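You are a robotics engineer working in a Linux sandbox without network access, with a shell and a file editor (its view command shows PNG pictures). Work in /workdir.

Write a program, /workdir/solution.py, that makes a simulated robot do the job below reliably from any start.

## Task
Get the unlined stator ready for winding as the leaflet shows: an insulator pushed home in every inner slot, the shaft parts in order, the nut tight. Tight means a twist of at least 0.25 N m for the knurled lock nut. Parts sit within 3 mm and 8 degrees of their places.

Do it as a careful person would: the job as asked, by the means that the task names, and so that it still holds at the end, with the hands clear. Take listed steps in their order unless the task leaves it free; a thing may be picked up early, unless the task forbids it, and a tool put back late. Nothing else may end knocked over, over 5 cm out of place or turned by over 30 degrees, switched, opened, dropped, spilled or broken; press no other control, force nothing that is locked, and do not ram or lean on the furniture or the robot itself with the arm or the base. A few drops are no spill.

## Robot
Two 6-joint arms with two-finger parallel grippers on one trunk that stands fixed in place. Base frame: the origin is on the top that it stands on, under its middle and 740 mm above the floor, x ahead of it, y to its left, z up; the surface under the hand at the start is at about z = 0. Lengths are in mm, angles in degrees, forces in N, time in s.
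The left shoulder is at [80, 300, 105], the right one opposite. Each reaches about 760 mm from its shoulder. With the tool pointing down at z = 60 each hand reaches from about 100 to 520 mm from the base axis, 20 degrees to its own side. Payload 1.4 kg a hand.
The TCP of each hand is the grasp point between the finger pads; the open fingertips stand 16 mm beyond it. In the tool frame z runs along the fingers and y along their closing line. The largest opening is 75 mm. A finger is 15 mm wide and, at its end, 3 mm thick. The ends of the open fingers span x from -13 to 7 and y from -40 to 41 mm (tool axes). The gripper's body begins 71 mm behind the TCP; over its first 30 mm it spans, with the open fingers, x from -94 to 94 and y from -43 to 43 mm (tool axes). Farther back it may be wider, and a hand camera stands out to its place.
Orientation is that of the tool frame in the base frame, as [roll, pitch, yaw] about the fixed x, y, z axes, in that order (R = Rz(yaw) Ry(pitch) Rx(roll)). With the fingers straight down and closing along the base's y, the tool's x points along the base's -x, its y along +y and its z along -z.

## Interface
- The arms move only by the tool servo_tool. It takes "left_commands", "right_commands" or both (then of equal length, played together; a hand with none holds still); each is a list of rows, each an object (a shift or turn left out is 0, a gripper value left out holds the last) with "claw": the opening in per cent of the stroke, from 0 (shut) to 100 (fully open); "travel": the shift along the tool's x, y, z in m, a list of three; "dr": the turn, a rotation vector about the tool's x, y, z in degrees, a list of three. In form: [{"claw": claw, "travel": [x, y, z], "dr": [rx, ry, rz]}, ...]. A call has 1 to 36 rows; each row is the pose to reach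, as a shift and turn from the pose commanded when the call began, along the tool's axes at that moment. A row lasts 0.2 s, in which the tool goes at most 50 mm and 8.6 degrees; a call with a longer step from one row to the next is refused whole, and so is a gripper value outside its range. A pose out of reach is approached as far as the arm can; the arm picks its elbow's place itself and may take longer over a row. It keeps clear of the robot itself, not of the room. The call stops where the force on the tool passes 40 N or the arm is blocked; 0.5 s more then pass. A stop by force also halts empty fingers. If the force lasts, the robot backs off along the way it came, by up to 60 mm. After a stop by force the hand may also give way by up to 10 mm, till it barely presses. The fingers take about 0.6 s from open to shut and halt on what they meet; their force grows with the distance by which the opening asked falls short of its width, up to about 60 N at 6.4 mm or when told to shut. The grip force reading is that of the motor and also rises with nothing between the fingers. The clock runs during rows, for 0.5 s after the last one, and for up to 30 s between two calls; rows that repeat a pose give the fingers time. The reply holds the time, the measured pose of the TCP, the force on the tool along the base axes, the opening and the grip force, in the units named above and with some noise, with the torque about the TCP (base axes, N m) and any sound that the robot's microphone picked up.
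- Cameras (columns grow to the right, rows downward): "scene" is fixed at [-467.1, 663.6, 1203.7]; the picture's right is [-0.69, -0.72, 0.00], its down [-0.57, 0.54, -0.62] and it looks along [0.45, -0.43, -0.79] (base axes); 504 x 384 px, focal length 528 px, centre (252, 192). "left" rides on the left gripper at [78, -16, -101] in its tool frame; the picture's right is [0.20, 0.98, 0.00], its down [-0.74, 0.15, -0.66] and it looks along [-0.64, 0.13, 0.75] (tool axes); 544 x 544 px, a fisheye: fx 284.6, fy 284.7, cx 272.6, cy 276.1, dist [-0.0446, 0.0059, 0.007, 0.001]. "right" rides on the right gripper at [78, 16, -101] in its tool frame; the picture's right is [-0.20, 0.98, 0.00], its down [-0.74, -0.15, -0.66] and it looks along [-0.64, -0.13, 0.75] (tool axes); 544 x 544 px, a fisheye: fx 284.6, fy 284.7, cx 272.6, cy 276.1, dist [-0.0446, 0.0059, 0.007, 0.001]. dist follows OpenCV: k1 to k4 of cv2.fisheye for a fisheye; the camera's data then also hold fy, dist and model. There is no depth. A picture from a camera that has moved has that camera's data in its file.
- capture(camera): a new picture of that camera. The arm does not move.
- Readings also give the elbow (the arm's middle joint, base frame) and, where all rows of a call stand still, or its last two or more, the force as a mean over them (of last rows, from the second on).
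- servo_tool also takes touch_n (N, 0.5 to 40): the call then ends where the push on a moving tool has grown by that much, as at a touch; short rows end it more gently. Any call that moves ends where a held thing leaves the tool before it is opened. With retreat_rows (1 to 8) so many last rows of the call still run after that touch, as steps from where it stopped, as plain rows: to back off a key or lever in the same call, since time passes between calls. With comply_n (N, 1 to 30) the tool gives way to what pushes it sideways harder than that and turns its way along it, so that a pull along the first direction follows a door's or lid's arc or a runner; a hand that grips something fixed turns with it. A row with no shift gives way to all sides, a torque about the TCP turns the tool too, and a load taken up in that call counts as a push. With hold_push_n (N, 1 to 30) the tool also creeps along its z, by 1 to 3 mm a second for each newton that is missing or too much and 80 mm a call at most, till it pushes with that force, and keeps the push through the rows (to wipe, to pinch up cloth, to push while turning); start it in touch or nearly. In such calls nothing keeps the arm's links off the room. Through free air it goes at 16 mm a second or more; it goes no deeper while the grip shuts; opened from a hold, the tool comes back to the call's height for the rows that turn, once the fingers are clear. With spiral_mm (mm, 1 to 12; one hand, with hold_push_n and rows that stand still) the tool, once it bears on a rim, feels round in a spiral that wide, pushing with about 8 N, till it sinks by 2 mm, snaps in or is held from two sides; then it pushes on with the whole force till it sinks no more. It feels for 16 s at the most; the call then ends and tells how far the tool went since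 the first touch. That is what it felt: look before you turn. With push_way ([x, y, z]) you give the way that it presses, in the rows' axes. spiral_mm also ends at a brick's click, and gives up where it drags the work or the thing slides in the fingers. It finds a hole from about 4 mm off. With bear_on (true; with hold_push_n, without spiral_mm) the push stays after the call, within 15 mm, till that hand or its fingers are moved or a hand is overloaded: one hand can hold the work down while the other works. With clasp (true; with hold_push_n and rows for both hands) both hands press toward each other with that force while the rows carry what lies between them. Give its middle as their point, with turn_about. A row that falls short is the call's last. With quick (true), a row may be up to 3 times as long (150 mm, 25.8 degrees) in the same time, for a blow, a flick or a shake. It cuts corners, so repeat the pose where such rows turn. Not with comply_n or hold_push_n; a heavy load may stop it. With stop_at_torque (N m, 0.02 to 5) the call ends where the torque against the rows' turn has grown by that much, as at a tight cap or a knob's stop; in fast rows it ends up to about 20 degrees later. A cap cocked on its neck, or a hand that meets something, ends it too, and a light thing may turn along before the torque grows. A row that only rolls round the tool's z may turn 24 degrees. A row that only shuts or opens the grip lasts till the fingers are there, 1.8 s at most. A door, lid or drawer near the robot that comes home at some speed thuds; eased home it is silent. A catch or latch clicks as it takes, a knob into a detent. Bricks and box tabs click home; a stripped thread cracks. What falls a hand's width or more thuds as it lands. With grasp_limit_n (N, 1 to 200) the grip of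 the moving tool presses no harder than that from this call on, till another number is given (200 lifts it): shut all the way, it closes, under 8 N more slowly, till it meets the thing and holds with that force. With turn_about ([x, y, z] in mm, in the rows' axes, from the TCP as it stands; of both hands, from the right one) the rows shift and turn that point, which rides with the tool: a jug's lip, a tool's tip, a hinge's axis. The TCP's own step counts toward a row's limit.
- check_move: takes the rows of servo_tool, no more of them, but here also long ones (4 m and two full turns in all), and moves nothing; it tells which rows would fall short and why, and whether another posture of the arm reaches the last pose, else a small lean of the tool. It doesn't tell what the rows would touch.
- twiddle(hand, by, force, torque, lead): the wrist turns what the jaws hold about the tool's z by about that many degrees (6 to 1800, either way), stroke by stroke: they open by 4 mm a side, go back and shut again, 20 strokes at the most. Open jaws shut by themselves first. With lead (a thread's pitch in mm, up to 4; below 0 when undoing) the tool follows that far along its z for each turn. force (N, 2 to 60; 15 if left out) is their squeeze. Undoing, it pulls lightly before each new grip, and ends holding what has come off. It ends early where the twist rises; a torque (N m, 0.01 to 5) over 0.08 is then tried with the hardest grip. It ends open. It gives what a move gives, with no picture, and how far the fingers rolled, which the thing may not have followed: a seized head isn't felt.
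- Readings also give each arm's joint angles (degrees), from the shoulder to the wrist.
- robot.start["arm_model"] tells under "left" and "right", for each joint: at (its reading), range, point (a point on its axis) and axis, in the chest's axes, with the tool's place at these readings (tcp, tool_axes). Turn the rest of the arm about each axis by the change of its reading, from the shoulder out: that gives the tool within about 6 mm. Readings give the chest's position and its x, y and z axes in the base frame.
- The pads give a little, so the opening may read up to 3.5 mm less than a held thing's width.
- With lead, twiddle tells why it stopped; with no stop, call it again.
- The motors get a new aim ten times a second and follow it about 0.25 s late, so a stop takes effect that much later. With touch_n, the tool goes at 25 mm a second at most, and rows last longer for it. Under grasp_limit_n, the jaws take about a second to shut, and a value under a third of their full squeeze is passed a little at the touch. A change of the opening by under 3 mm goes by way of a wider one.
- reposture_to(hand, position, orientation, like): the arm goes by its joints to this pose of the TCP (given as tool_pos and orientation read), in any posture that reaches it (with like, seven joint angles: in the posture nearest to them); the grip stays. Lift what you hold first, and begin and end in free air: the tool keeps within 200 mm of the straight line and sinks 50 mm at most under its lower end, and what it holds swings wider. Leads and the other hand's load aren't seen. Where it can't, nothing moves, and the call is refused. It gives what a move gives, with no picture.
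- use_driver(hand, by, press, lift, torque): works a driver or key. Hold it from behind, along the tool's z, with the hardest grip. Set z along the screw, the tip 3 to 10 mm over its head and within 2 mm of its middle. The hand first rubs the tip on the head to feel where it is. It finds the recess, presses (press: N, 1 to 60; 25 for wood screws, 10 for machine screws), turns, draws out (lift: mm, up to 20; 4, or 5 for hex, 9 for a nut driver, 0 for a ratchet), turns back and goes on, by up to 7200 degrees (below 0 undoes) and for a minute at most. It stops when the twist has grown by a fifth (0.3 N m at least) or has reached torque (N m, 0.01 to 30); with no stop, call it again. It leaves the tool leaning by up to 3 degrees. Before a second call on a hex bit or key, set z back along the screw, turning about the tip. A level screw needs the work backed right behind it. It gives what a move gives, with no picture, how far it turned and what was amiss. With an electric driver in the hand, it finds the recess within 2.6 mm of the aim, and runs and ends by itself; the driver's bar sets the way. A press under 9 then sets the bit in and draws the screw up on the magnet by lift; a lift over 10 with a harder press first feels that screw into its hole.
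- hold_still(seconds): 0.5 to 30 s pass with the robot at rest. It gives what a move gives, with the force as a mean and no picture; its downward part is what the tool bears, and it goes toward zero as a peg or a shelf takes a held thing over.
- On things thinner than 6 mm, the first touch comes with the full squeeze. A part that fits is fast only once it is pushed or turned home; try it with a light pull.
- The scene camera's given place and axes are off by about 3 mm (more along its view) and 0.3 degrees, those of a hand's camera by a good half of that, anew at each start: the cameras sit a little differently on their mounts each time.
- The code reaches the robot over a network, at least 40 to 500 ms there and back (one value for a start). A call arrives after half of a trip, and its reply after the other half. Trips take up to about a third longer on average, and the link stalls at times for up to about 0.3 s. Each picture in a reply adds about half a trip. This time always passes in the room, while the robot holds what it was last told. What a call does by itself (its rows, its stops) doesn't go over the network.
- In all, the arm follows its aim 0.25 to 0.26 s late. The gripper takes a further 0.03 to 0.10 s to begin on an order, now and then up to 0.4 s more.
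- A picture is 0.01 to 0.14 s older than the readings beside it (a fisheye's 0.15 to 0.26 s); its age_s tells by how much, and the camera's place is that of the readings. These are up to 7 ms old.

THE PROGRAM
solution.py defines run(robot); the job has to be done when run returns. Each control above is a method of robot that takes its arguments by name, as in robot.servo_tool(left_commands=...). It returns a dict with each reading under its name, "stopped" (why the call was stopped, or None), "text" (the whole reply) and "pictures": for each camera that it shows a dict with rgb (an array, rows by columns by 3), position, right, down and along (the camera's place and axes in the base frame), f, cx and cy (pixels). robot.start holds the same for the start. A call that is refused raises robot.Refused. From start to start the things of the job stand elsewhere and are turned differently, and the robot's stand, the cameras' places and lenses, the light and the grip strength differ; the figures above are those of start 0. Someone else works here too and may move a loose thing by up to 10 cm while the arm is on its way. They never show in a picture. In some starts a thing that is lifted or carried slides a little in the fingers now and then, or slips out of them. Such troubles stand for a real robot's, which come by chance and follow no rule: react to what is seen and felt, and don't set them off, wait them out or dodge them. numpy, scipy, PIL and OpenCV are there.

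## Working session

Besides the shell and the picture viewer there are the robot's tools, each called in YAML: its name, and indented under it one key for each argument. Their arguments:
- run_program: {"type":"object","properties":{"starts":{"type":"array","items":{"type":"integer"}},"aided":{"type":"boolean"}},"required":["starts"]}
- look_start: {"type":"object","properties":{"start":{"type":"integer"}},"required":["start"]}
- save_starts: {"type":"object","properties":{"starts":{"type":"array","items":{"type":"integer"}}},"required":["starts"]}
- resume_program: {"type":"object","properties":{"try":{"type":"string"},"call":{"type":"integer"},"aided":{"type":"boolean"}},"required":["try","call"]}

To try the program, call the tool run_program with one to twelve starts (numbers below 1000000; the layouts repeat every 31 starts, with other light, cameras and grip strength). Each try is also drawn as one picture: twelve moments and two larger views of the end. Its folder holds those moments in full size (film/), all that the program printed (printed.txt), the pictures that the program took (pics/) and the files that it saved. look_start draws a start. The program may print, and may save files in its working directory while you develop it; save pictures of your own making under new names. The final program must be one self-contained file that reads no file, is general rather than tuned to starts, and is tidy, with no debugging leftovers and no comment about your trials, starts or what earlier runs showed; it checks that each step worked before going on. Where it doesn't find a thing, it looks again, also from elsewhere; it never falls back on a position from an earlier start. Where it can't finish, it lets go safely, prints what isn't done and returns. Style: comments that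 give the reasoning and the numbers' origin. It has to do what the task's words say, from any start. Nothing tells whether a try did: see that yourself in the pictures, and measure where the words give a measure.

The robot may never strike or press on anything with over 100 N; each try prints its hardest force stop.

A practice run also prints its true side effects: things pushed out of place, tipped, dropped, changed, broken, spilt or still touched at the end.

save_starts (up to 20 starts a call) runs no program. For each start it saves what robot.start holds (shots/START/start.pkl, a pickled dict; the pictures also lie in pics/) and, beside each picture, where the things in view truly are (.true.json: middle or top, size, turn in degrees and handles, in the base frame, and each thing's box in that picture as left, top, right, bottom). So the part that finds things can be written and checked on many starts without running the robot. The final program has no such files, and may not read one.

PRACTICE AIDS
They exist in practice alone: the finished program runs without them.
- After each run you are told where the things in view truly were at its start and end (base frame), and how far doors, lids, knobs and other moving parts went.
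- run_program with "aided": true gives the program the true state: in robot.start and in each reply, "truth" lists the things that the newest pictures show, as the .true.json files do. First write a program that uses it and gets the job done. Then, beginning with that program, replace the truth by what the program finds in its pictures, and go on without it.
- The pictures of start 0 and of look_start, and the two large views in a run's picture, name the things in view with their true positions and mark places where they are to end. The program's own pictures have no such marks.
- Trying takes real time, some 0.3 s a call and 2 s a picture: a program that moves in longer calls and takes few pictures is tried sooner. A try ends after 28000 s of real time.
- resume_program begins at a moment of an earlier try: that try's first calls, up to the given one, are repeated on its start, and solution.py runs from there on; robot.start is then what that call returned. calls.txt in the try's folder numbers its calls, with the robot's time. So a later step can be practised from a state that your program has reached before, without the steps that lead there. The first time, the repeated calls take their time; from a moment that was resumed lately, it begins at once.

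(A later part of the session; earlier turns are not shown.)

View /workdir/tmp/a.png

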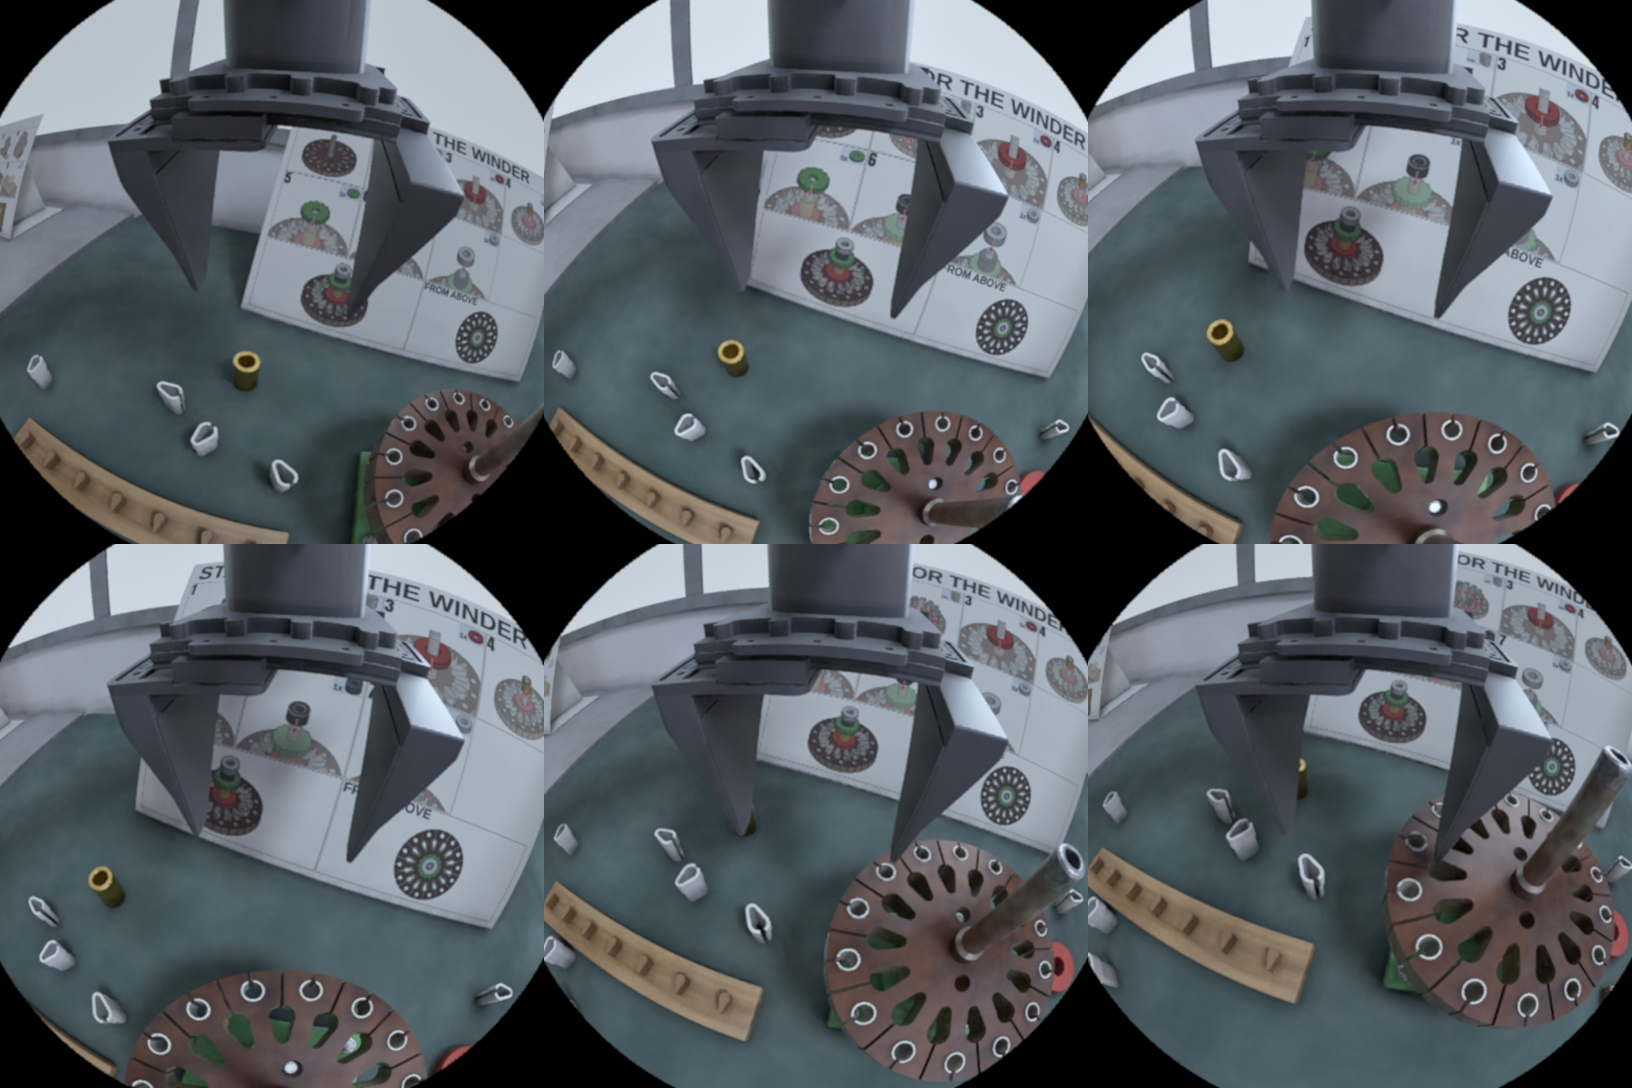

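```bash
cd /workdir; python3 -c "
import pickle
L=pickle.load(open('runs/004_start1/log.pkl','rb'))
for tag,c,r,last in L[3:]:
    print(c,[(t['name'][:8]) for t in r['truth']])
    for t in r['truth']:
        if t['name'] not in('slot insulator',): print('   ',t)
print(L[-2][2]['text'],L[-2][2]['taken'])
"; cd runs/004_start1/pics; python3 -c "
import cv2,numpy as np
a=cv2.imread('016_left.png')[::-1,::-1][270:544,270:544]
b=cv2.imread('018_left.png')[::-1,::-1][200:474,270:544]
cv2.imwrite('/workdir/tmp/a.png',cv2.resize(np.hstack([a,b]),None,fx=3.4,fy=3.4,interpolation=cv2.INTER_CUBIC))"
```

```text
left ['slot ins', 'slot ins', 'slot ins', 'slot ins', 'slot ins', 'slot ins', 'slot ins', 'slot ins', 'slot ins', 'slot ins', 'slot ins', 'slot ins', 'slot ins', 'slot ins', 'red hub ', 'brass sh']
    {'name': 'red hub guard', 'centre': [290.0, -115.0, 6.0], 'size': [52.0, 52.0, 12.0], 'yaw': -91.0, 'tilt': 0, 'foot_top_z': [0.0, 12.0]}
    {'name': 'brass shaft spacer', 'centre': [394.0, 218.0, 17.0], 'size': [25.0, 24.0, 34.0], 'yaw': 175.0, 'tilt': 0, 'foot_top_z': [0.0, 34.0]}
left ['slot ins', 'slot ins', 'slot ins', 'slot ins', 'slot ins', 'slot ins', 'slot ins', 'slot ins', 'slot ins', 'slot ins', 'slot ins', 'slot ins', 'slot ins', 'slot ins', 'red hub ', 'brass sh']
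    {'name': 'red hub guard', 'centre': [290.0, -115.0, 6.0], 'size': [52.0, 52.0, 12.0], 'yaw': -91.0, 'tilt': 0, 'foot_top_z': [0.0, 12.0]}
    {'name': 'brass shaft spacer', 'centre': [394.0, 218.0, 17.0], 'size': [25.0, 24.0, 34.0], 'yaw': 175.0, 'tilt': 0, 'foot_top_z': [0.0, 34.0]}
left ['slot ins', 'slot ins', 'slot ins', 'slot ins', 'slot ins', 'slot ins', 'slot ins', 'slot ins', 'slot ins', 'slot ins', 'slot ins', 'slot ins', 'slot ins', 'slot ins', 'red hub ', 'brass sh']
    {'name': 'red hub guard', 'centre': [290.0, -115.0, 6.0], 'size': [52.0, 52.0, 12.0], 'yaw': -91.0, 'tilt': 0, 'foot_top_z': [0.0, 12.0]}
    {'name': 'brass shaft spacer', 'centre': [394.0, 218.0, 17.0], 'size': [25.0, 24.0, 34.0], 'yaw': 175.0, 'tilt': 0, 'foot_top_z': [0.0, 34.0]}
left ['slot ins', 'slot ins', 'slot ins', 'slot ins', 'slot ins', 'slot ins', 'slot ins', 'slot ins', 'slot ins', 'slot ins', 'slot ins', 'slot ins', 'slot ins', 'slot ins', 'red hub ', 'brass sh']
    {'name': 'red hub guard', 'centre': [290.0, -115.0, 6.0], 'size': [52.0, 52.0, 12.0], 'yaw': -91.0, 'tilt': 0, 'foot_top_z': [0.0, 12.0]}
    {'name': 'brass shaft spacer', 'centre': [394.0, 218.0, 17.0], 'size': [25.0, 24.0, 34.0], 'yaw': 175.0, 'tilt': 0, 'foot_top_z': [0.0, 34.0]}
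left ['slot ins', 'slot ins', 'slot ins', 'slot ins', 'slot ins', 'slot ins', 'slot ins', 'slot ins', 'slot ins', 'slot ins', 'slot ins', 'slot ins', 'slot ins', 'slot ins', 'red hub ', 'brass sh']
    {'name': 'red hub guard', 'centre': [290.0, -115.0, 6.0], 'size': [52.0, 52.0, 12.0], 'yaw': -91.0, 'tilt': 0, 'foot_top_z': [0.0, 12.0]}
    {'name': 'brass shaft spacer', 'centre': [394.0, 218.0, 17.0], 'size': [25.0, 24.0, 34.0], 'yaw': 175.0, 'tilt': 0, 'foot_top_z': [0.0, 34.0]}
scene ['slot ins', 'slot ins', 'slot ins', 'slot ins', 'slot ins', 'slot ins', 'slot ins', 'slot ins', 'slot ins', 'slot ins', 'slot ins', 'slot ins', 'slot ins', 'slot ins', 'red hub ', 'brass sh']
    {'name': 'red hub guard', 'centre': [290.0, -115.0, 6.0], 'size': [52.0, 52.0, 12.0], 'yaw': -91.0, 'tilt': 0, 'foot_top_z': [0.0, 12.0]}
    {'name': 'brass shaft spacer', 'centre': [394.0, 218.0, 17.0], 'size': [25.0, 24.0, 34.0], 'yaw': 175.0, 'tilt': 0, 'foot_top_z': [0.0, 34.0]}
taken 
```

View /workdir/tmp/a.png

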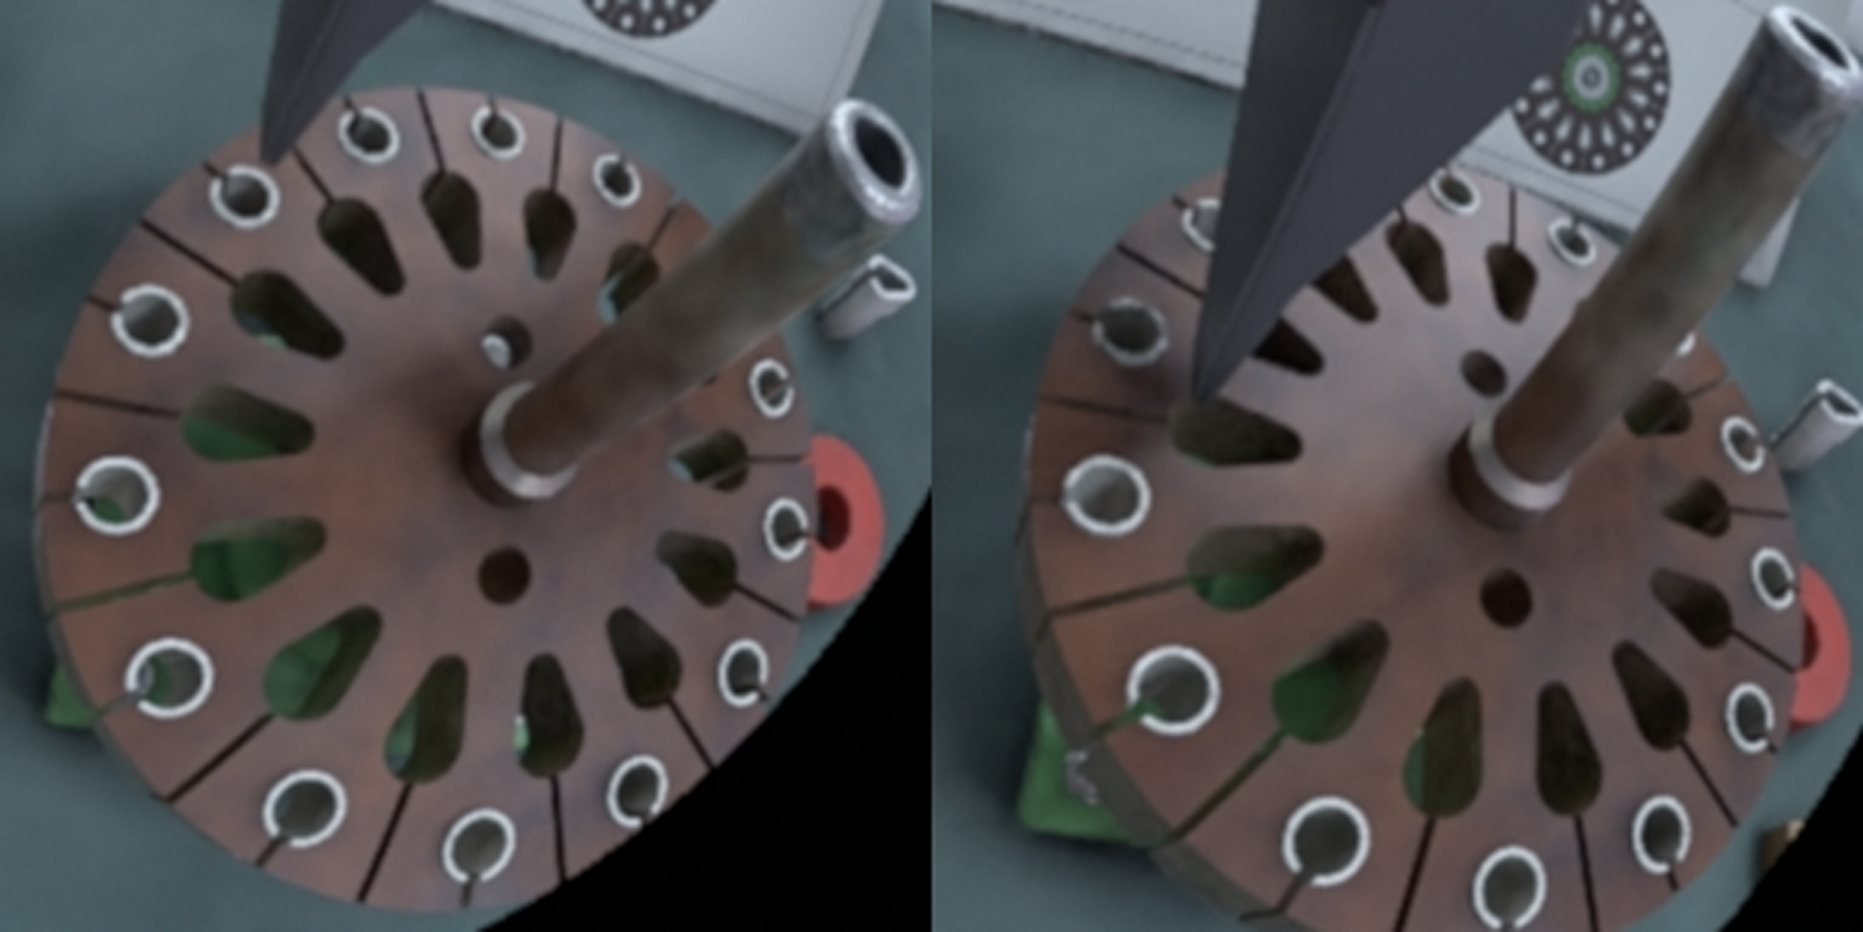

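```bash
cd /workdir; cat > dev/base1.py <<'E'
import numpy as np, cv2, pickle, time, math
from scipy.spatial.transform import Rotation as Rot
np.set_printoptions(suppress=True,precision=2,linewidth=170)
def R_of(rpy): return Rot.from_euler('xyz',rpy,degrees=True).as_matrix()
def Rz(a): return Rot.from_euler('z',a,degrees=True).as_matrix()
def Ry(a): return Rot.from_euler('y',a,degrees=True).as_matrix()
def Rx(a): return Rot.from_euler('x',a,degrees=True).as_matrix()
def rv(R): return Rot.from_matrix(R).as_rotvec(degrees=True)
def Rv(v): return Rot.from_rotvec(v,degrees=True).as_matrix()
DOWN=np.diag([-1.,1,-1])
SIDE={'left':1,'right':-1}
LO=np.array([-148,-88,2,-88,2,-118.]);HI=np.array([173,118,175,88,178,118.])
T0=np.array([[0,0,1.],[0,1,0],[-1,0,0]])
def fk(h,q,full=False):
    s=SIDE[h]
    R1=Rz(-s*q[0]); o=np.array([60,300.*s,105])
    p2=o+R1@[20,0,0]; R2=R1@Ry(q[1]); p3=p2+R2@[0,0,264]
    R3=R2@Ry(q[2]-90); p4=p3+R3@[245,0,60]; R4=R3@Ry(q[3]); p5=p4+R4@[74,0,0]
    R5=R4@Rz(s*(q[4]-90)); R6=R5@Rx(-s*q[5]); p=p5+R6@[166.3,0,-44]
    if full: return p,R6@T0,[o,p2,p3,p4,p5,p5],[np.array([0,0,-s*1.]),R1[:,1],R1[:,1],R1[:,1],s*R4[:,2],-s*R5[:,0]]
    return p,R6@T0
def jac(h,q):
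    p,R,P,A=fk(h,q,True)
    return np.array([np.r_[np.cross(a,p-o)*np.pi/180,a] for o,a in zip(P,A)]).T
def ik(h,p,R):
    s=SIDE[h]; w=p-166.3*R[:,2]-44*R[:,0]-[60,300*s,105]
    az=math.degrees(math.atan2(w[1],w[0])); M=Rz(-az)@R@T0.T
    ph=math.degrees(math.atan2(-M[2,0],M[0,0])); 
    if ph<-90: ph+=360
    a5=math.degrees(math.asin(np.clip(M[1,0],-1,1)))
    N=Rz(-a5)@Ry(-ph)@M; a6=math.degrees(math.atan2(N[2,1],N[1,1]))
    r=math.hypot(w[0],w[1])-20-74*math.cos(math.radians(ph)); z=w[2]+74*math.sin(math.radians(ph))
    L=math.hypot(245,60); d=math.hypot(r,z)
    c=(264**2+d*d-L*L)/(2*264*d)
    if abs(c)>1: return None
    q2=math.degrees(math.atan2(r,z)-math.acos(c))
    er,ez=r-264*math.sin(math.radians(q2)),z-264*math.cos(math.radians(q2))
    p3=math.degrees(math.atan2(-ez,er)+math.atan2(60,245))
    return np.array([-s*az,q2,p3-q2+90,ph-p3,90+s*a5,-s*a6])
def margin(q): return -999 if q is None else min((q-LO).min(),(HI-q).min())
def tool(yaw,pitch=0,roll=0): return Rz(yaw)@Ry(-pitch)@Rx(roll)@DOWN
def az_of(h,p): return math.degrees(math.atan2(p[1]-300*SIDE[h],p[0]-60))
class Bot:
    def __init__(s,robot):
        s.r=robot; s.last=robot.start; s.log=[]; s.mv=[]
        s.cmd={h:[np.array(s.last[h+'_tool_pos']),R_of(s.last[h+'_orientation'])] for h in('left','right')}
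    def pose(s,h): return np.array(s.last[h+'_tool_pos']),R_of(s.last[h+'_orientation'])
    def q(s,h): return np.delete(s.last[h+'_joint angles'],2)
    def play(s,h,poses,claw=None,quiet=False,**kw):
        while poses:
            part,poses=poses[:36],poses[36:]
            p0,R0=s.cmd[h]; rows=[]
            for p,R in part:
                row={'travel':(R0.T@(p-p0)/1000).tolist(),'dr':rv(R0.T@R).tolist()}
                if claw is not None: row['claw']=claw
                rows.append(row)
            s.last=s.r.servo_tool(**{h+'_commands':rows},**kw)
            s.cmd[h]=list(part[-1])
            s.mv.append((h,s.cmd[h],{k:v for k,v in s.last.items() if k!='pictures'}))
        pp,RR=s.pose(h);p,R=s.cmd[h]
        if not quiet: print(h,'cmd',p.round(1),'err',(pp-p).round(1),'rot',rv(RR@R.T).round(2),'F',s.last[h+'_ft_force'],'q',s.q(h),s.last['stopped'],'t',s.last['time'],[k for k in s.last if 'reach' in k] or '')
        return s.last
    def move(s,h,p,R=None,claw=None,step=30,astep=7,hold=1,**kw):
        p0,R0=s.cmd[h]; p=np.array(p,float); R=R0 if R is None else R
        v=rv(R0.T@R)
        n=int(max(1,np.ceil(np.linalg.norm(p-p0)/step),np.ceil(np.linalg.norm(v)/astep)))
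        poses=[(p0+(p-p0)*i/n,R0@Rv(v*i/n)) for i in list(range(1,n+1))+[n]*hold]
        m=min(margin(ik(h,*a)) for a in poses)
        if m<0.5: print('UNREACHABLE',p,m,ik(h,p,R)); return None
        return s.play(h,poses,claw,**kw)
    def jmove(s,h,p,R,claw=None,hold=1,**kw):
        q0=ik(h,*s.cmd[h]); q1=ik(h,np.array(p,float),R)
        if margin(q1)<0.5: print('UNREACHABLE',p,q1); return None
        for n in range(1,200):
            poses=[fk(h,q0+(q1-q0)*i/n) for i in range(n+1)]
            if all(np.linalg.norm(a[0]-b[0])<40 and np.linalg.norm(rv(a[1].T@b[1]))<8 for a,b in zip(poses,poses[1:])): break
        return s.play(h,poses[1:]+poses[-1:]*hold,claw,**kw)
    def cap(s,c,tag=''):
        r=s.r.capture(camera=c)
        s.log.append(dict(tag=tag,cam=c,pic=r['pictures'][c],truth=r.get('truth'),last={k:v for k,v in s.last.items() if k!='pictures'},cmd=dict(s.cmd)))
        return r['pictures'][c]
    def save(s): pickle.dump((s.log,s.mv),open('log.pkl','wb'))
E
cat > tmp/t.py <<'E'
exec(open('dev/base1.py').read())
d=pickle.load(open('shots/0/start.pkl','rb'))
for h in SIDE:
    q=np.delete(d[h+'_joint angles'],2); p,R=fk(h,q); print(p,d[h+'_tool_pos'],rv(R.T@R_of(d[h+'_orientation'])),ik(h,p,R),q)
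    q=np.array([20,10,100,40,70,-60.]); print(ik(h,*fk(h,q)))
for r in range(100,600,50):
    print(r,[max([z for z in range(0,400,2) if margin(ik('left',np.array([60+r,300,z]),Ry(-pi)@tool(yaw)))>1] or [-1]) for pi in (0,5,10,20,30) for yaw in (0,90)])
E
python3 tmp/t.py
```

```text
[398.01 295.22 120.21] [398.1, 294.9, 120.1] [ 0.   -0.01  0.  ] [ 0.4 25.1 75.  80.3 89.3  0.5] [ 0.4 25.1 75.  80.3 89.3  0.5]
[ 20.  10. 100.  40.  70. -60.]
[ 397.23 -294.49  124.77] [397.2, -294.4, 125.0] [-0.01 -0.01 -0.  ] [ 0.5 25.4 73.6 81.8 89.3  0.7] [ 0.5 25.4 73.6 81.8 89.3  0.7]
[ 20.  10. 100.  40.  70. -60.]
100 [144, 122, 154, 130, 164, 138, 188, 148, 218, 128]
150 [164, 150, 178, 164, 192, 178, 224, 210, 260, 242]
200 [174, 168, 190, 184, 208, 202, 244, 242, 286, 286]
250 [174, 174, 194, 196, 214, 216, 254, 262, 300, 310]
300 [164, 172, 186, 196, 210, 220, 256, 270, 302, 322]
350 [142, 160, 170, 188, 196, 214, 246, 268, 296, 322]
400 [108, 138, 140, 168, 170, 198, 226, 256, 280, 314]
450 [46, 100, 90, 136, 126, 170, 192, 234, 250, 294]
500 [-1, 32, -1, 82, 46, 124, 134, 196, 202, 262]
550 [-1, -1, -1, -1, -1, 30, 28, 132, 130, 206]
```

```bash
cd /workdir; cat > dev/exp2.py <<'E'
def run(robot):
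    b=Bot(robot)
    h='left'
    b.jmove(h,[380,295,220],tool(0,25))
    for y,z,x,pi in [(170,330,440,80),(60,330,440,80),(-20,330,440,80),(170,250,440,70),(60,250,440,70),(-20,250,440,70)]:
        b.jmove(h,[x,y,z],tool(-15,pi),claw=0); b.cap(h,'leaf')
    rng=np.random.default_rng(0)
    for h in ('left','right'):
        s=SIDE[h]
        if h=='right':
            b.jmove('left',[380,300,220],tool(0,25)); b.jmove(h,[380,-295,220],tool(0,25))
        n=0
        while n<22:
            p=np.array([300,40,0])+[rng.uniform(-70,70),rng.uniform(-70,70),rng.uniform(175,230)]
            az=az_of(h,p); R=Rz(az)@Ry(-rng.uniform(5,30))@Rx(rng.uniform(-15,15))@Rz(rng.uniform(-100,100))@DOWN
            if margin(ik(h,p,R))<3: continue
            c=p+R@[78,-16*s,-101]; al=R@[-.64,.13*s,.75]; d=np.array([300,40,60])-c; d/=np.linalg.norm(d)
            if d@al<0.8 or (R.T@d)[0]<-0.5: continue
            b.jmove(h,p,R,claw=100); b.cap(h,'cal'); n+=1
    b.save()
E
cat dev/base1.py dev/exp2.py > solution.py
```

```text
(no output)
```

run_program:
  starts: [1]
  aided: true

```text
start 1: the program ran to its end; ended at 159 s after 103 calls; force stops 0; side effects: none; picture: runs/005_start1/film.png
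truly, at the start (base frame, mm): slot insulator middle [299.0, 414.0, 16.0], turned 12.0 degrees; slot insulator middle [193.0, 328.0, 16.0], turned -4.0 degrees; slot insulator middle [154.0, 298.0, 16.0], turned 67.0 degrees; slot insulator middle [341.0, 271.0, 16.0], turned -98.0 degrees; slot insulator middle [312.0, 230.0, 16.0], turned -22.0 degrees; slot insulator middle [296.0, 165.0, 16.0], turned -138.0 degrees; slot insulator middle [145.0, -5.0, 16.0], turned -154.0 degrees; slot insulator middle [135.0, -105.0, 16.0], turned 4.0 degrees; slot insulator middle [212.0, -153.0, 28.0], turned -5.0 degrees; slot insulator middle [360.0, -143.0, 16.0], turned 79.0 degrees; slot insulator middle [207.0, -220.0, 28.0], turned -5.0 degrees; slot insulator middle [204.0, -254.0, 28.0], turned -5.0 degrees; slot insulator middle [299.0, -243.0, 16.0], turned -9.0 degrees; slot insulator middle [350.0, -343.0, 16.0], turned 96.0 degrees; red hub guard middle [290.0, -115.0, 6.0], turned -91.0 degrees; brass shaft spacer middle [394.0, 218.0, 17.0], turned 175.0 degrees
truly, at the end (base frame, mm): slot insulator middle [299.0, 414.0, 16.0], turned 12.0 degrees; slot insulator middle [193.0, 328.0, 16.0], turned -4.0 degrees; slot insulator middle [154.0, 298.0, 16.0], turned 67.0 degrees; slot insulator middle [341.0, 271.0, 16.0], turned -98.0 degrees; slot insulator middle [312.0, 230.0, 16.0], turned -22.0 degrees; slot insulator middle [296.0, 165.0, 16.0], turned -138.0 degrees; slot insulator middle [145.0, -5.0, 16.0], turned -154.0 degrees; slot insulator middle [135.0, -105.0, 16.0], turned 4.0 degrees; slot insulator middle [212.0, -153.0, 28.0], turned -5.0 degrees; slot insulator middle [360.0, -143.0, 16.0], turned 79.0 degrees; slot insulator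 middle [207.0, -220.0, 28.0], turned -5.0 degrees; slot insulator middle [204.0, -254.0, 28.0], turned -5.0 degrees; slot insulator middle [299.0, -243.0, 16.0], turned -9.0 degrees; slot insulator middle [350.0, -343.0, 16.0], turned 96.0 degrees; red hub guard middle [290.0, -115.0, 6.0], turned -91.0 degrees; brass shaft spacer middle [394.0, 218.0, 17.0], turned 175.0 degrees
q [ 60.7  25.7  54.6  84.4  89.8 -91.4] None t 106.4 
right cmd [289.9  88.  179.5] err [-1.5 -0.5  3.5] rot [-0.16 -0.71  0.6 ] F [3.5, 4.3, 4.0] q [49.9 26.  64.1 65.2 73.  38. ] None t 111.2 
right cmd [314.5  42.1 220.8] err [ 1.1  1.4 -6.9] rot [-0.12  0.61 -0.61] F [3.0, 4.2, 1.5] q [ 63.2  21.8  62.6  76.3 100.7 -76.8] None t 115.8 
right cmd [250.  -28.1 198.9] err [ 0.7 -0.7 -1.8] rot [-0.9  -0.13  0.56] F [1.7, 2.3, 1.6] q [48.4  1.8 87.7 67.6 84.3 28.3] None t 120.2 
right cmd [330.4  37.8 230. ] err [-1.2 -0.2  3.3] rot [-0.02 -0.94  0.41] F [-1.1, 0.7, -0.7] q [42.8 28.4 46.8 81.5 77.1 39.5] None t 122.2 
right cmd [251.3  -2.1 198.8] err [-0.3  0.5 -3. ] rot [-0.47  0.88 -0.35] F [1.8, 3.9, 2.2] q [ 67.8  11.9  77.4  75.7 101.6 -45.2] None t 126.4 
right cmd [351.6  14.2 202.9] err [-2.4 -1.5  1.3] rot [-0.36 -0.62  0.5 ] F [-5.1, -4.0, -3.7] q [38.6 24.2 59.9 77.  80.9 61.6] None t 131.2 
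right cmd [247.1 -19.3 204.4] err [ 5.   0.9 -2. ] rot [-0.07 -0.49  0.05] F [3.8, 2.1, 2.4] q [43.2 10.2 78.4 84.2 79.3 82.3] None t 133.0 
right cmd [282.4  36.2 186.9] err [-3.4 -4.3  1.5] rot [ 0.09  0.94 -0.46] F [-2.8, -5.2, -3.8] q [55.3 26.2 56.6 83.7 97.4 43.2] None t 135.6 
right cmd [241.9  51.5 215.5] err [ 0.9 -0.2 -3.8] rot [-0.9  -0.14  0.45] F [2.6, 3.8, 2.6] q [54.3 11.4 76.  69.  84.2 65.6] None t 137.6 
right cmd [246.7  29.8 209.3] err [-0.8 -0.3  1.4] rot [-0.04 -0.55 -0.1 ] F [-3.6, -3.5, -3.2] q [52.4 21.  60.9 84.4 82.3 45.9] None t 139.4 
right cmd [303.7  35.  187.2] err [-0.1 -0.7 -3.2] rot [-0.45  0.88  0.19] F [-0.5, -0.6, -0.1] q [ 53.7  17.5  72.   67.4 101.   50.3] None t 141.2 
right cmd [274.3  22.7 202.2] err [-1.  -0.   0.9] rot [ 0.03 -0.78  0.56] F [-3.1, -3.6, -2.8] q [46.1 18.5 67.9 78.3 77.9 54.5] None t 143.2 
right cmd [283.3   4.1 191.2] err [ 1.  -1.7  1.6] rot [ 0.15 -0.45 -0.35] F [-2.7, -2.1, -2.0] q [46.6 22.3 62.6 80.9 74.7  1.4] None t 145.8 
right cmd [250.9 -17.8 215.5] err [ 0.6  0.8 -1.2] rot [-0.1   0.79 -0.34] F [6.3, 4.5, 5.4] q [49.7  4.5 81.1 69.7 75.3 -7.2] None t 147.6 
right cmd [251.5   1.6 199.9] err [-1.9  0.8 -0.1] rot [-0.03  0.42  0.73] F [1.0, 2.2, 2.8] q [49.6  4.3 86.  64.5 81.4 37.4] None t 150.0 
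right cmd [247.4  56.3 189.9] err [-0.3 -0.7  2. ] rot [ 1.04  0.22 -0.64] F [0.2, -0.3, -0.3] q [ 71.2  25.7  59.3  81.3 101.5 -42.8] None t 154.0 
right cmd [255.6  79.5 189.9] err [-1.3 -2.1 -0.4] rot [-0.56 -0.32  0.49] F [-0.6, -1.7, -0.5] q [55.6 25.4 60.3 76.1 83.7 52.6] None t 158.2
```

```bash
ls /workdir/runs
```

```text
002_start1
004_start1
005_start1
```

```bash
cd /workdir; cat > tmp/leaf.py <<'E'
exec(open('dev/base1.py').read())
L,mv=pickle.load(open('runs/005_start1/log.pkl','rb'))
ims=[e['pic']['rgb'][::-1,::-1,::-1] for e in L if e['tag']=='leaf']
cv2.imwrite('tmp/a.png',np.vstack([np.hstack(ims[:3]),np.hstack(ims[3:])]))
print(set(t['name'] for e in L for t in e['truth']))
for e in L:
    for t in e['truth']:
        if t['name'] not in ('slot insulator','red hub guard','brass shaft spacer'): print(t)
E
python3 tmp/leaf.py
```

```text
{'slot insulator', 'red hub guard', 'brass shaft spacer'}
```

View /workdir/tmp/a.png

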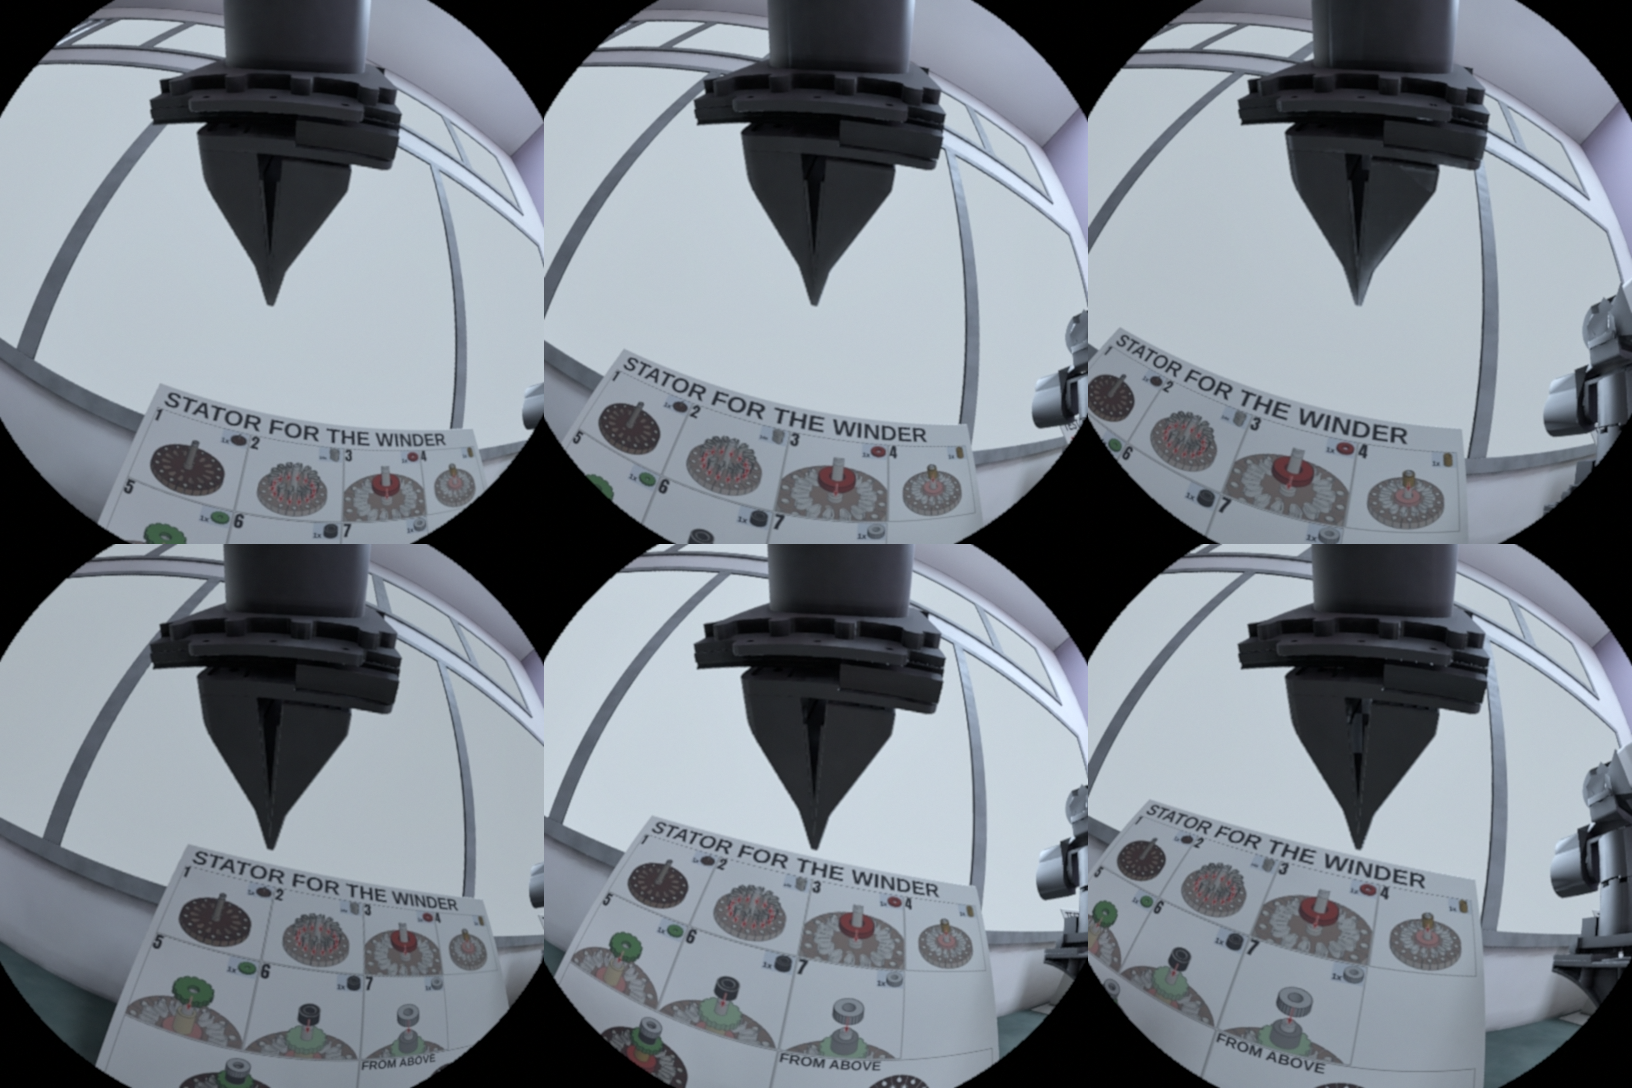

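```bash
cd /workdir; cat > tmp/leaf.py <<'E'
exec(open('dev/base1.py').read())
L,mv=pickle.load(open('runs/005_start1/log.pkl','rb'))
ims=[e['pic']['rgb'][::-1,::-1,::-1] for e in L if e['tag']=='leaf']
a=ims[4][280:544,30:470]
cv2.imwrite('tmp/a.png',cv2.convertScaleAbs(cv2.resize(a,None,fx=4,fy=4,interpolation=cv2.INTER_LANCZOS4),alpha=1.6))
ims=[e['pic']['rgb'][::-1,::-1,::-1] for e in L if e['tag']=='cal']
ims=[ims[i] for i in (0,3,6,9,24,27,30,33)]
cv2.imwrite('tmp/b.png',cv2.resize(np.vstack([np.hstack(ims[:4]),np.hstack(ims[4:])]),None,fx=.9,fy=.9,interpolation=cv2.INTER_AREA))
E
python3 tmp/leaf.py
```

```text
(no output)
```

View /workdir/tmp/a.png

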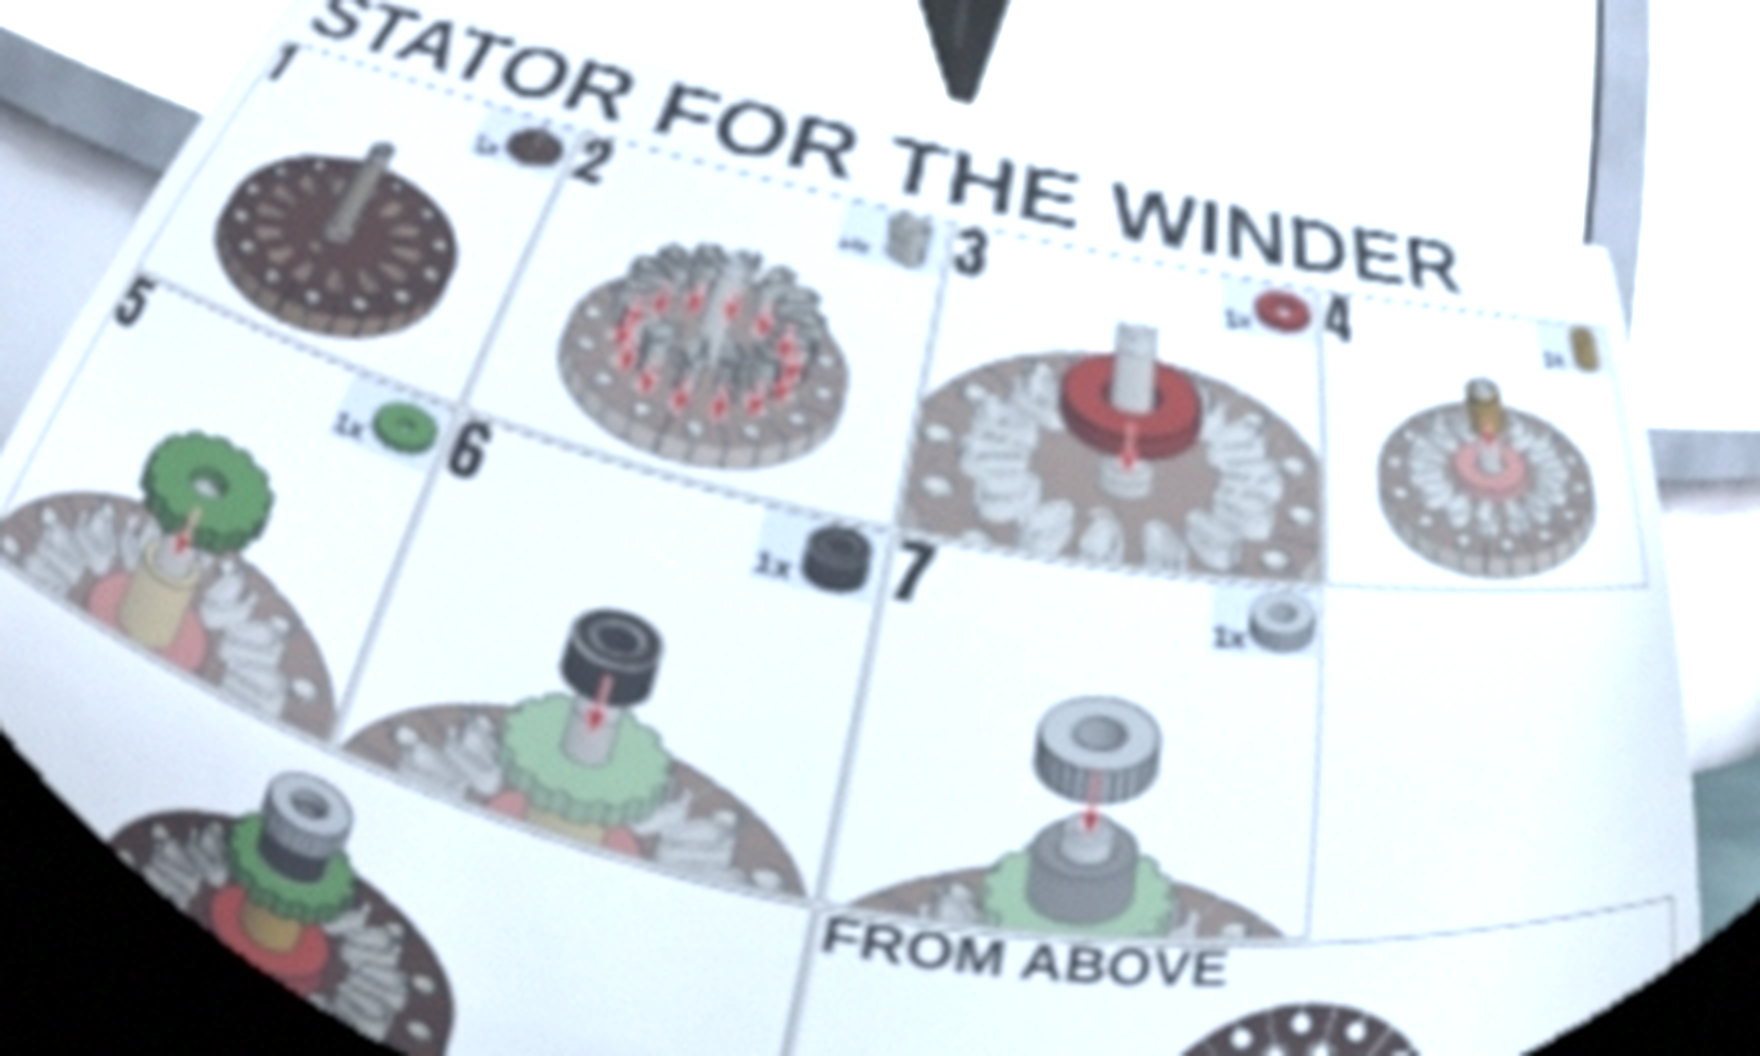

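View /workdir/tmp/b.png

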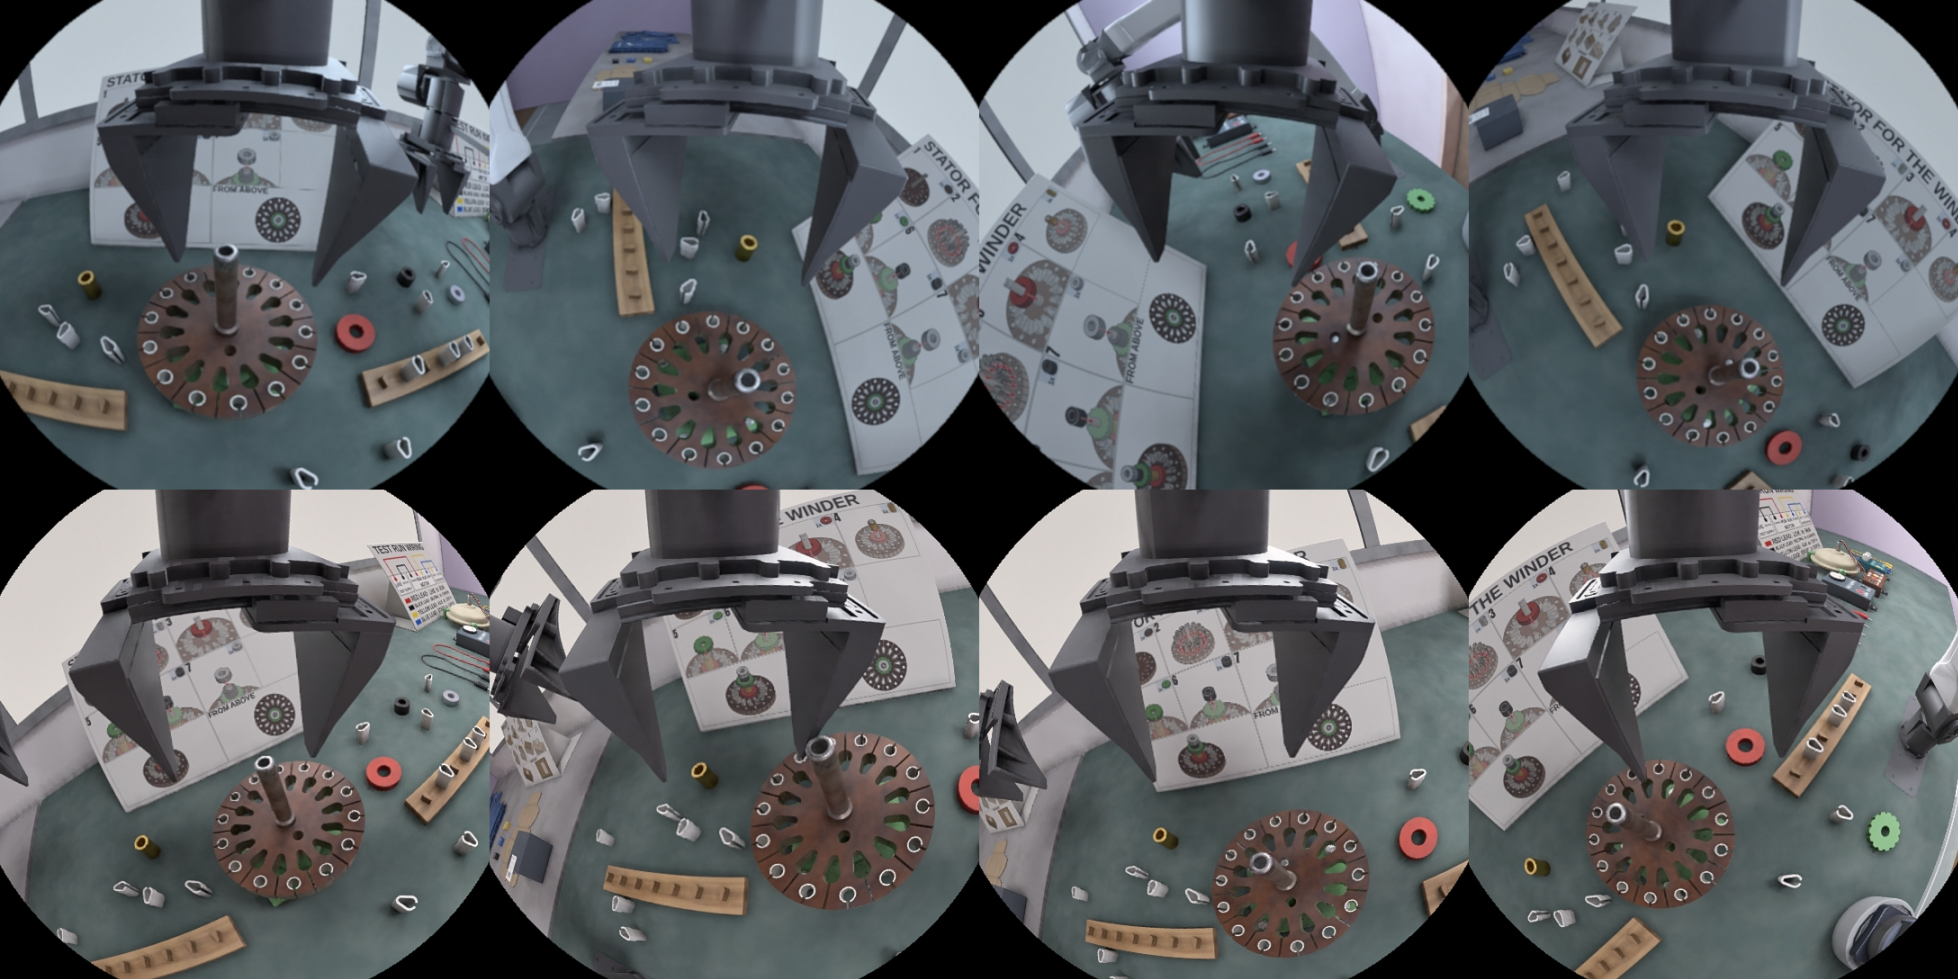

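```bash
cd /workdir; cat > dev/vis0.py <<'E'
class Cam:
    def __init__(s,pic,p=None,R=None):
        s.pic=pic; s.rgb=pic['rgb']
        s.p=np.array(pic['position'],float) if p is None else p
        if R is None:
            R=np.array([pic['right'],pic['down'],pic['along']]).T; u,_,v=np.linalg.svd(R); R=u@v
        s.R=R; s.f=np.array([pic['f'],pic.get('fy',pic['f'])]); s.c=np.array([pic['cx'],pic['cy']]); s.k=pic.get('dist')
    def at(s,p,R): return Cam(s.pic,p,R)
    def proj(s,P):
        X=(np.asarray(P,float)-s.p)@s.R
        if s.k is None: return X[...,:2]/X[...,2:]*s.f+s.c
        r=np.hypot(X[...,0],X[...,1])+1e-9; t=np.arctan2(r,X[...,2]); t2=t*t;k=s.k
        d=t*(1+t2*(k[0]+t2*(k[1]+t2*(k[2]+t2*k[3]))))
        return X[...,:2]*(d/r)[...,None]*s.f+s.c
    def ray(s,uv):
        x=(np.asarray(uv,float)-s.c)/s.f
        if s.k is None: v=np.concatenate([x,np.ones(x.shape[:-1]+(1,))],-1); return (v/np.linalg.norm(v,axis=-1,keepdims=True))@s.R.T
        d=np.linalg.norm(x,axis=-1)+1e-9; t=d.copy();k=s.k
        for _ in range(8): t2=t*t; t=d/(1+t2*(k[0]+t2*(k[1]+t2*(k[2]+t2*k[3]))))
        return np.concatenate([x*(np.sin(t)/d)[...,None],np.cos(t)[...,None]],-1)@s.R.T
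    def hit(s,uv,z):
        d=s.ray(uv); return s.p+d*((z-s.p[2])/d[...,2])[...,None]
    def sample(s,P,img=None,interp=cv2.INTER_LINEAR):
        uv=s.proj(P).astype(np.float32); return cv2.remap(s.rgb if img is None else img,uv[...,0],uv[...,1],interp)
    def plane(s,c,half,res,img=None,R=np.eye(3),interp=cv2.INTER_LINEAR):
        a=np.arange(-round(half/res),round(half/res)+1)*res; X,Y=np.meshgrid(a,a)
        return s.sample(np.asarray(c,float)+X[...,None]*R[:,0]+Y[...,None]*R[:,1],img,interp)
E
cat > tmp/t.py <<'E'
exec(open('dev/base1.py').read());exec(open('dev/vis0.py').read())
L,mv=pickle.load(open('runs/005_start1/log.pkl','rb'))
L=[e for e in L if e['tag']=='cal']
ims=[Cam(L[i]['pic']).plane([300,40,60],120,0.5)[:,:,::-1] for i in (0,3,6,9,24,27,30,33)]
cv2.imwrite('tmp/b.png',np.vstack([np.hstack(ims[:4]),np.hstack(ims[4:])]))
for e in L[::6]:
    h=e['cam'];c=Cam(e['pic']);p=np.array(e['last'][h+'_tool_pos']);R=R_of(e['last'][h+'_orientation'])
    print(R.T@(c.p-p),(R.T@c.R).round(4).tolist())
E
python3 tmp/t.py
```

```text
[  78.08  -14.61 -101.24] [[0.2017, -0.7389, -0.643], [0.9794, 0.1526, 0.1319], [0.0007, -0.6563, 0.7545]]
[  79.18  -16.17 -101.39] [[0.2015, -0.7388, -0.6431], [0.9795, 0.1527, 0.1315], [0.0011, -0.6564, 0.7544]]
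[  78.91  -16.48 -100.93] [[0.2015, -0.7385, -0.6434], [0.9795, 0.1528, 0.1314], [0.0013, -0.6567, 0.7542]]
[  78.31  -17.07 -101.42] [[0.2023, -0.7384, -0.6433], [0.9793, 0.1531, 0.1322], [0.0009, -0.6567, 0.7542]]
[  77.84   15.3  -100.73] [[-0.204, -0.7391, -0.642], [0.979, -0.1529, -0.1349], [0.0015, -0.656, 0.7548]]
[  78.03   15.67 -100.84] [[-0.2038, -0.7384, -0.6428], [0.979, -0.1538, -0.1337], [-0.0001, -0.6566, 0.7542]]
[  77.83   15.76 -100.3 ] [[-0.2041, -0.7379, -0.6434], [0.979, -0.1541, -0.1337], [-0.0005, -0.6571, 0.7538]]
[  78.     16.37 -100.69] [[-0.2043, -0.7384, -0.6427], [0.9789, -0.1548, -0.1334], [-0.001, -0.6564, 0.7544]]
```

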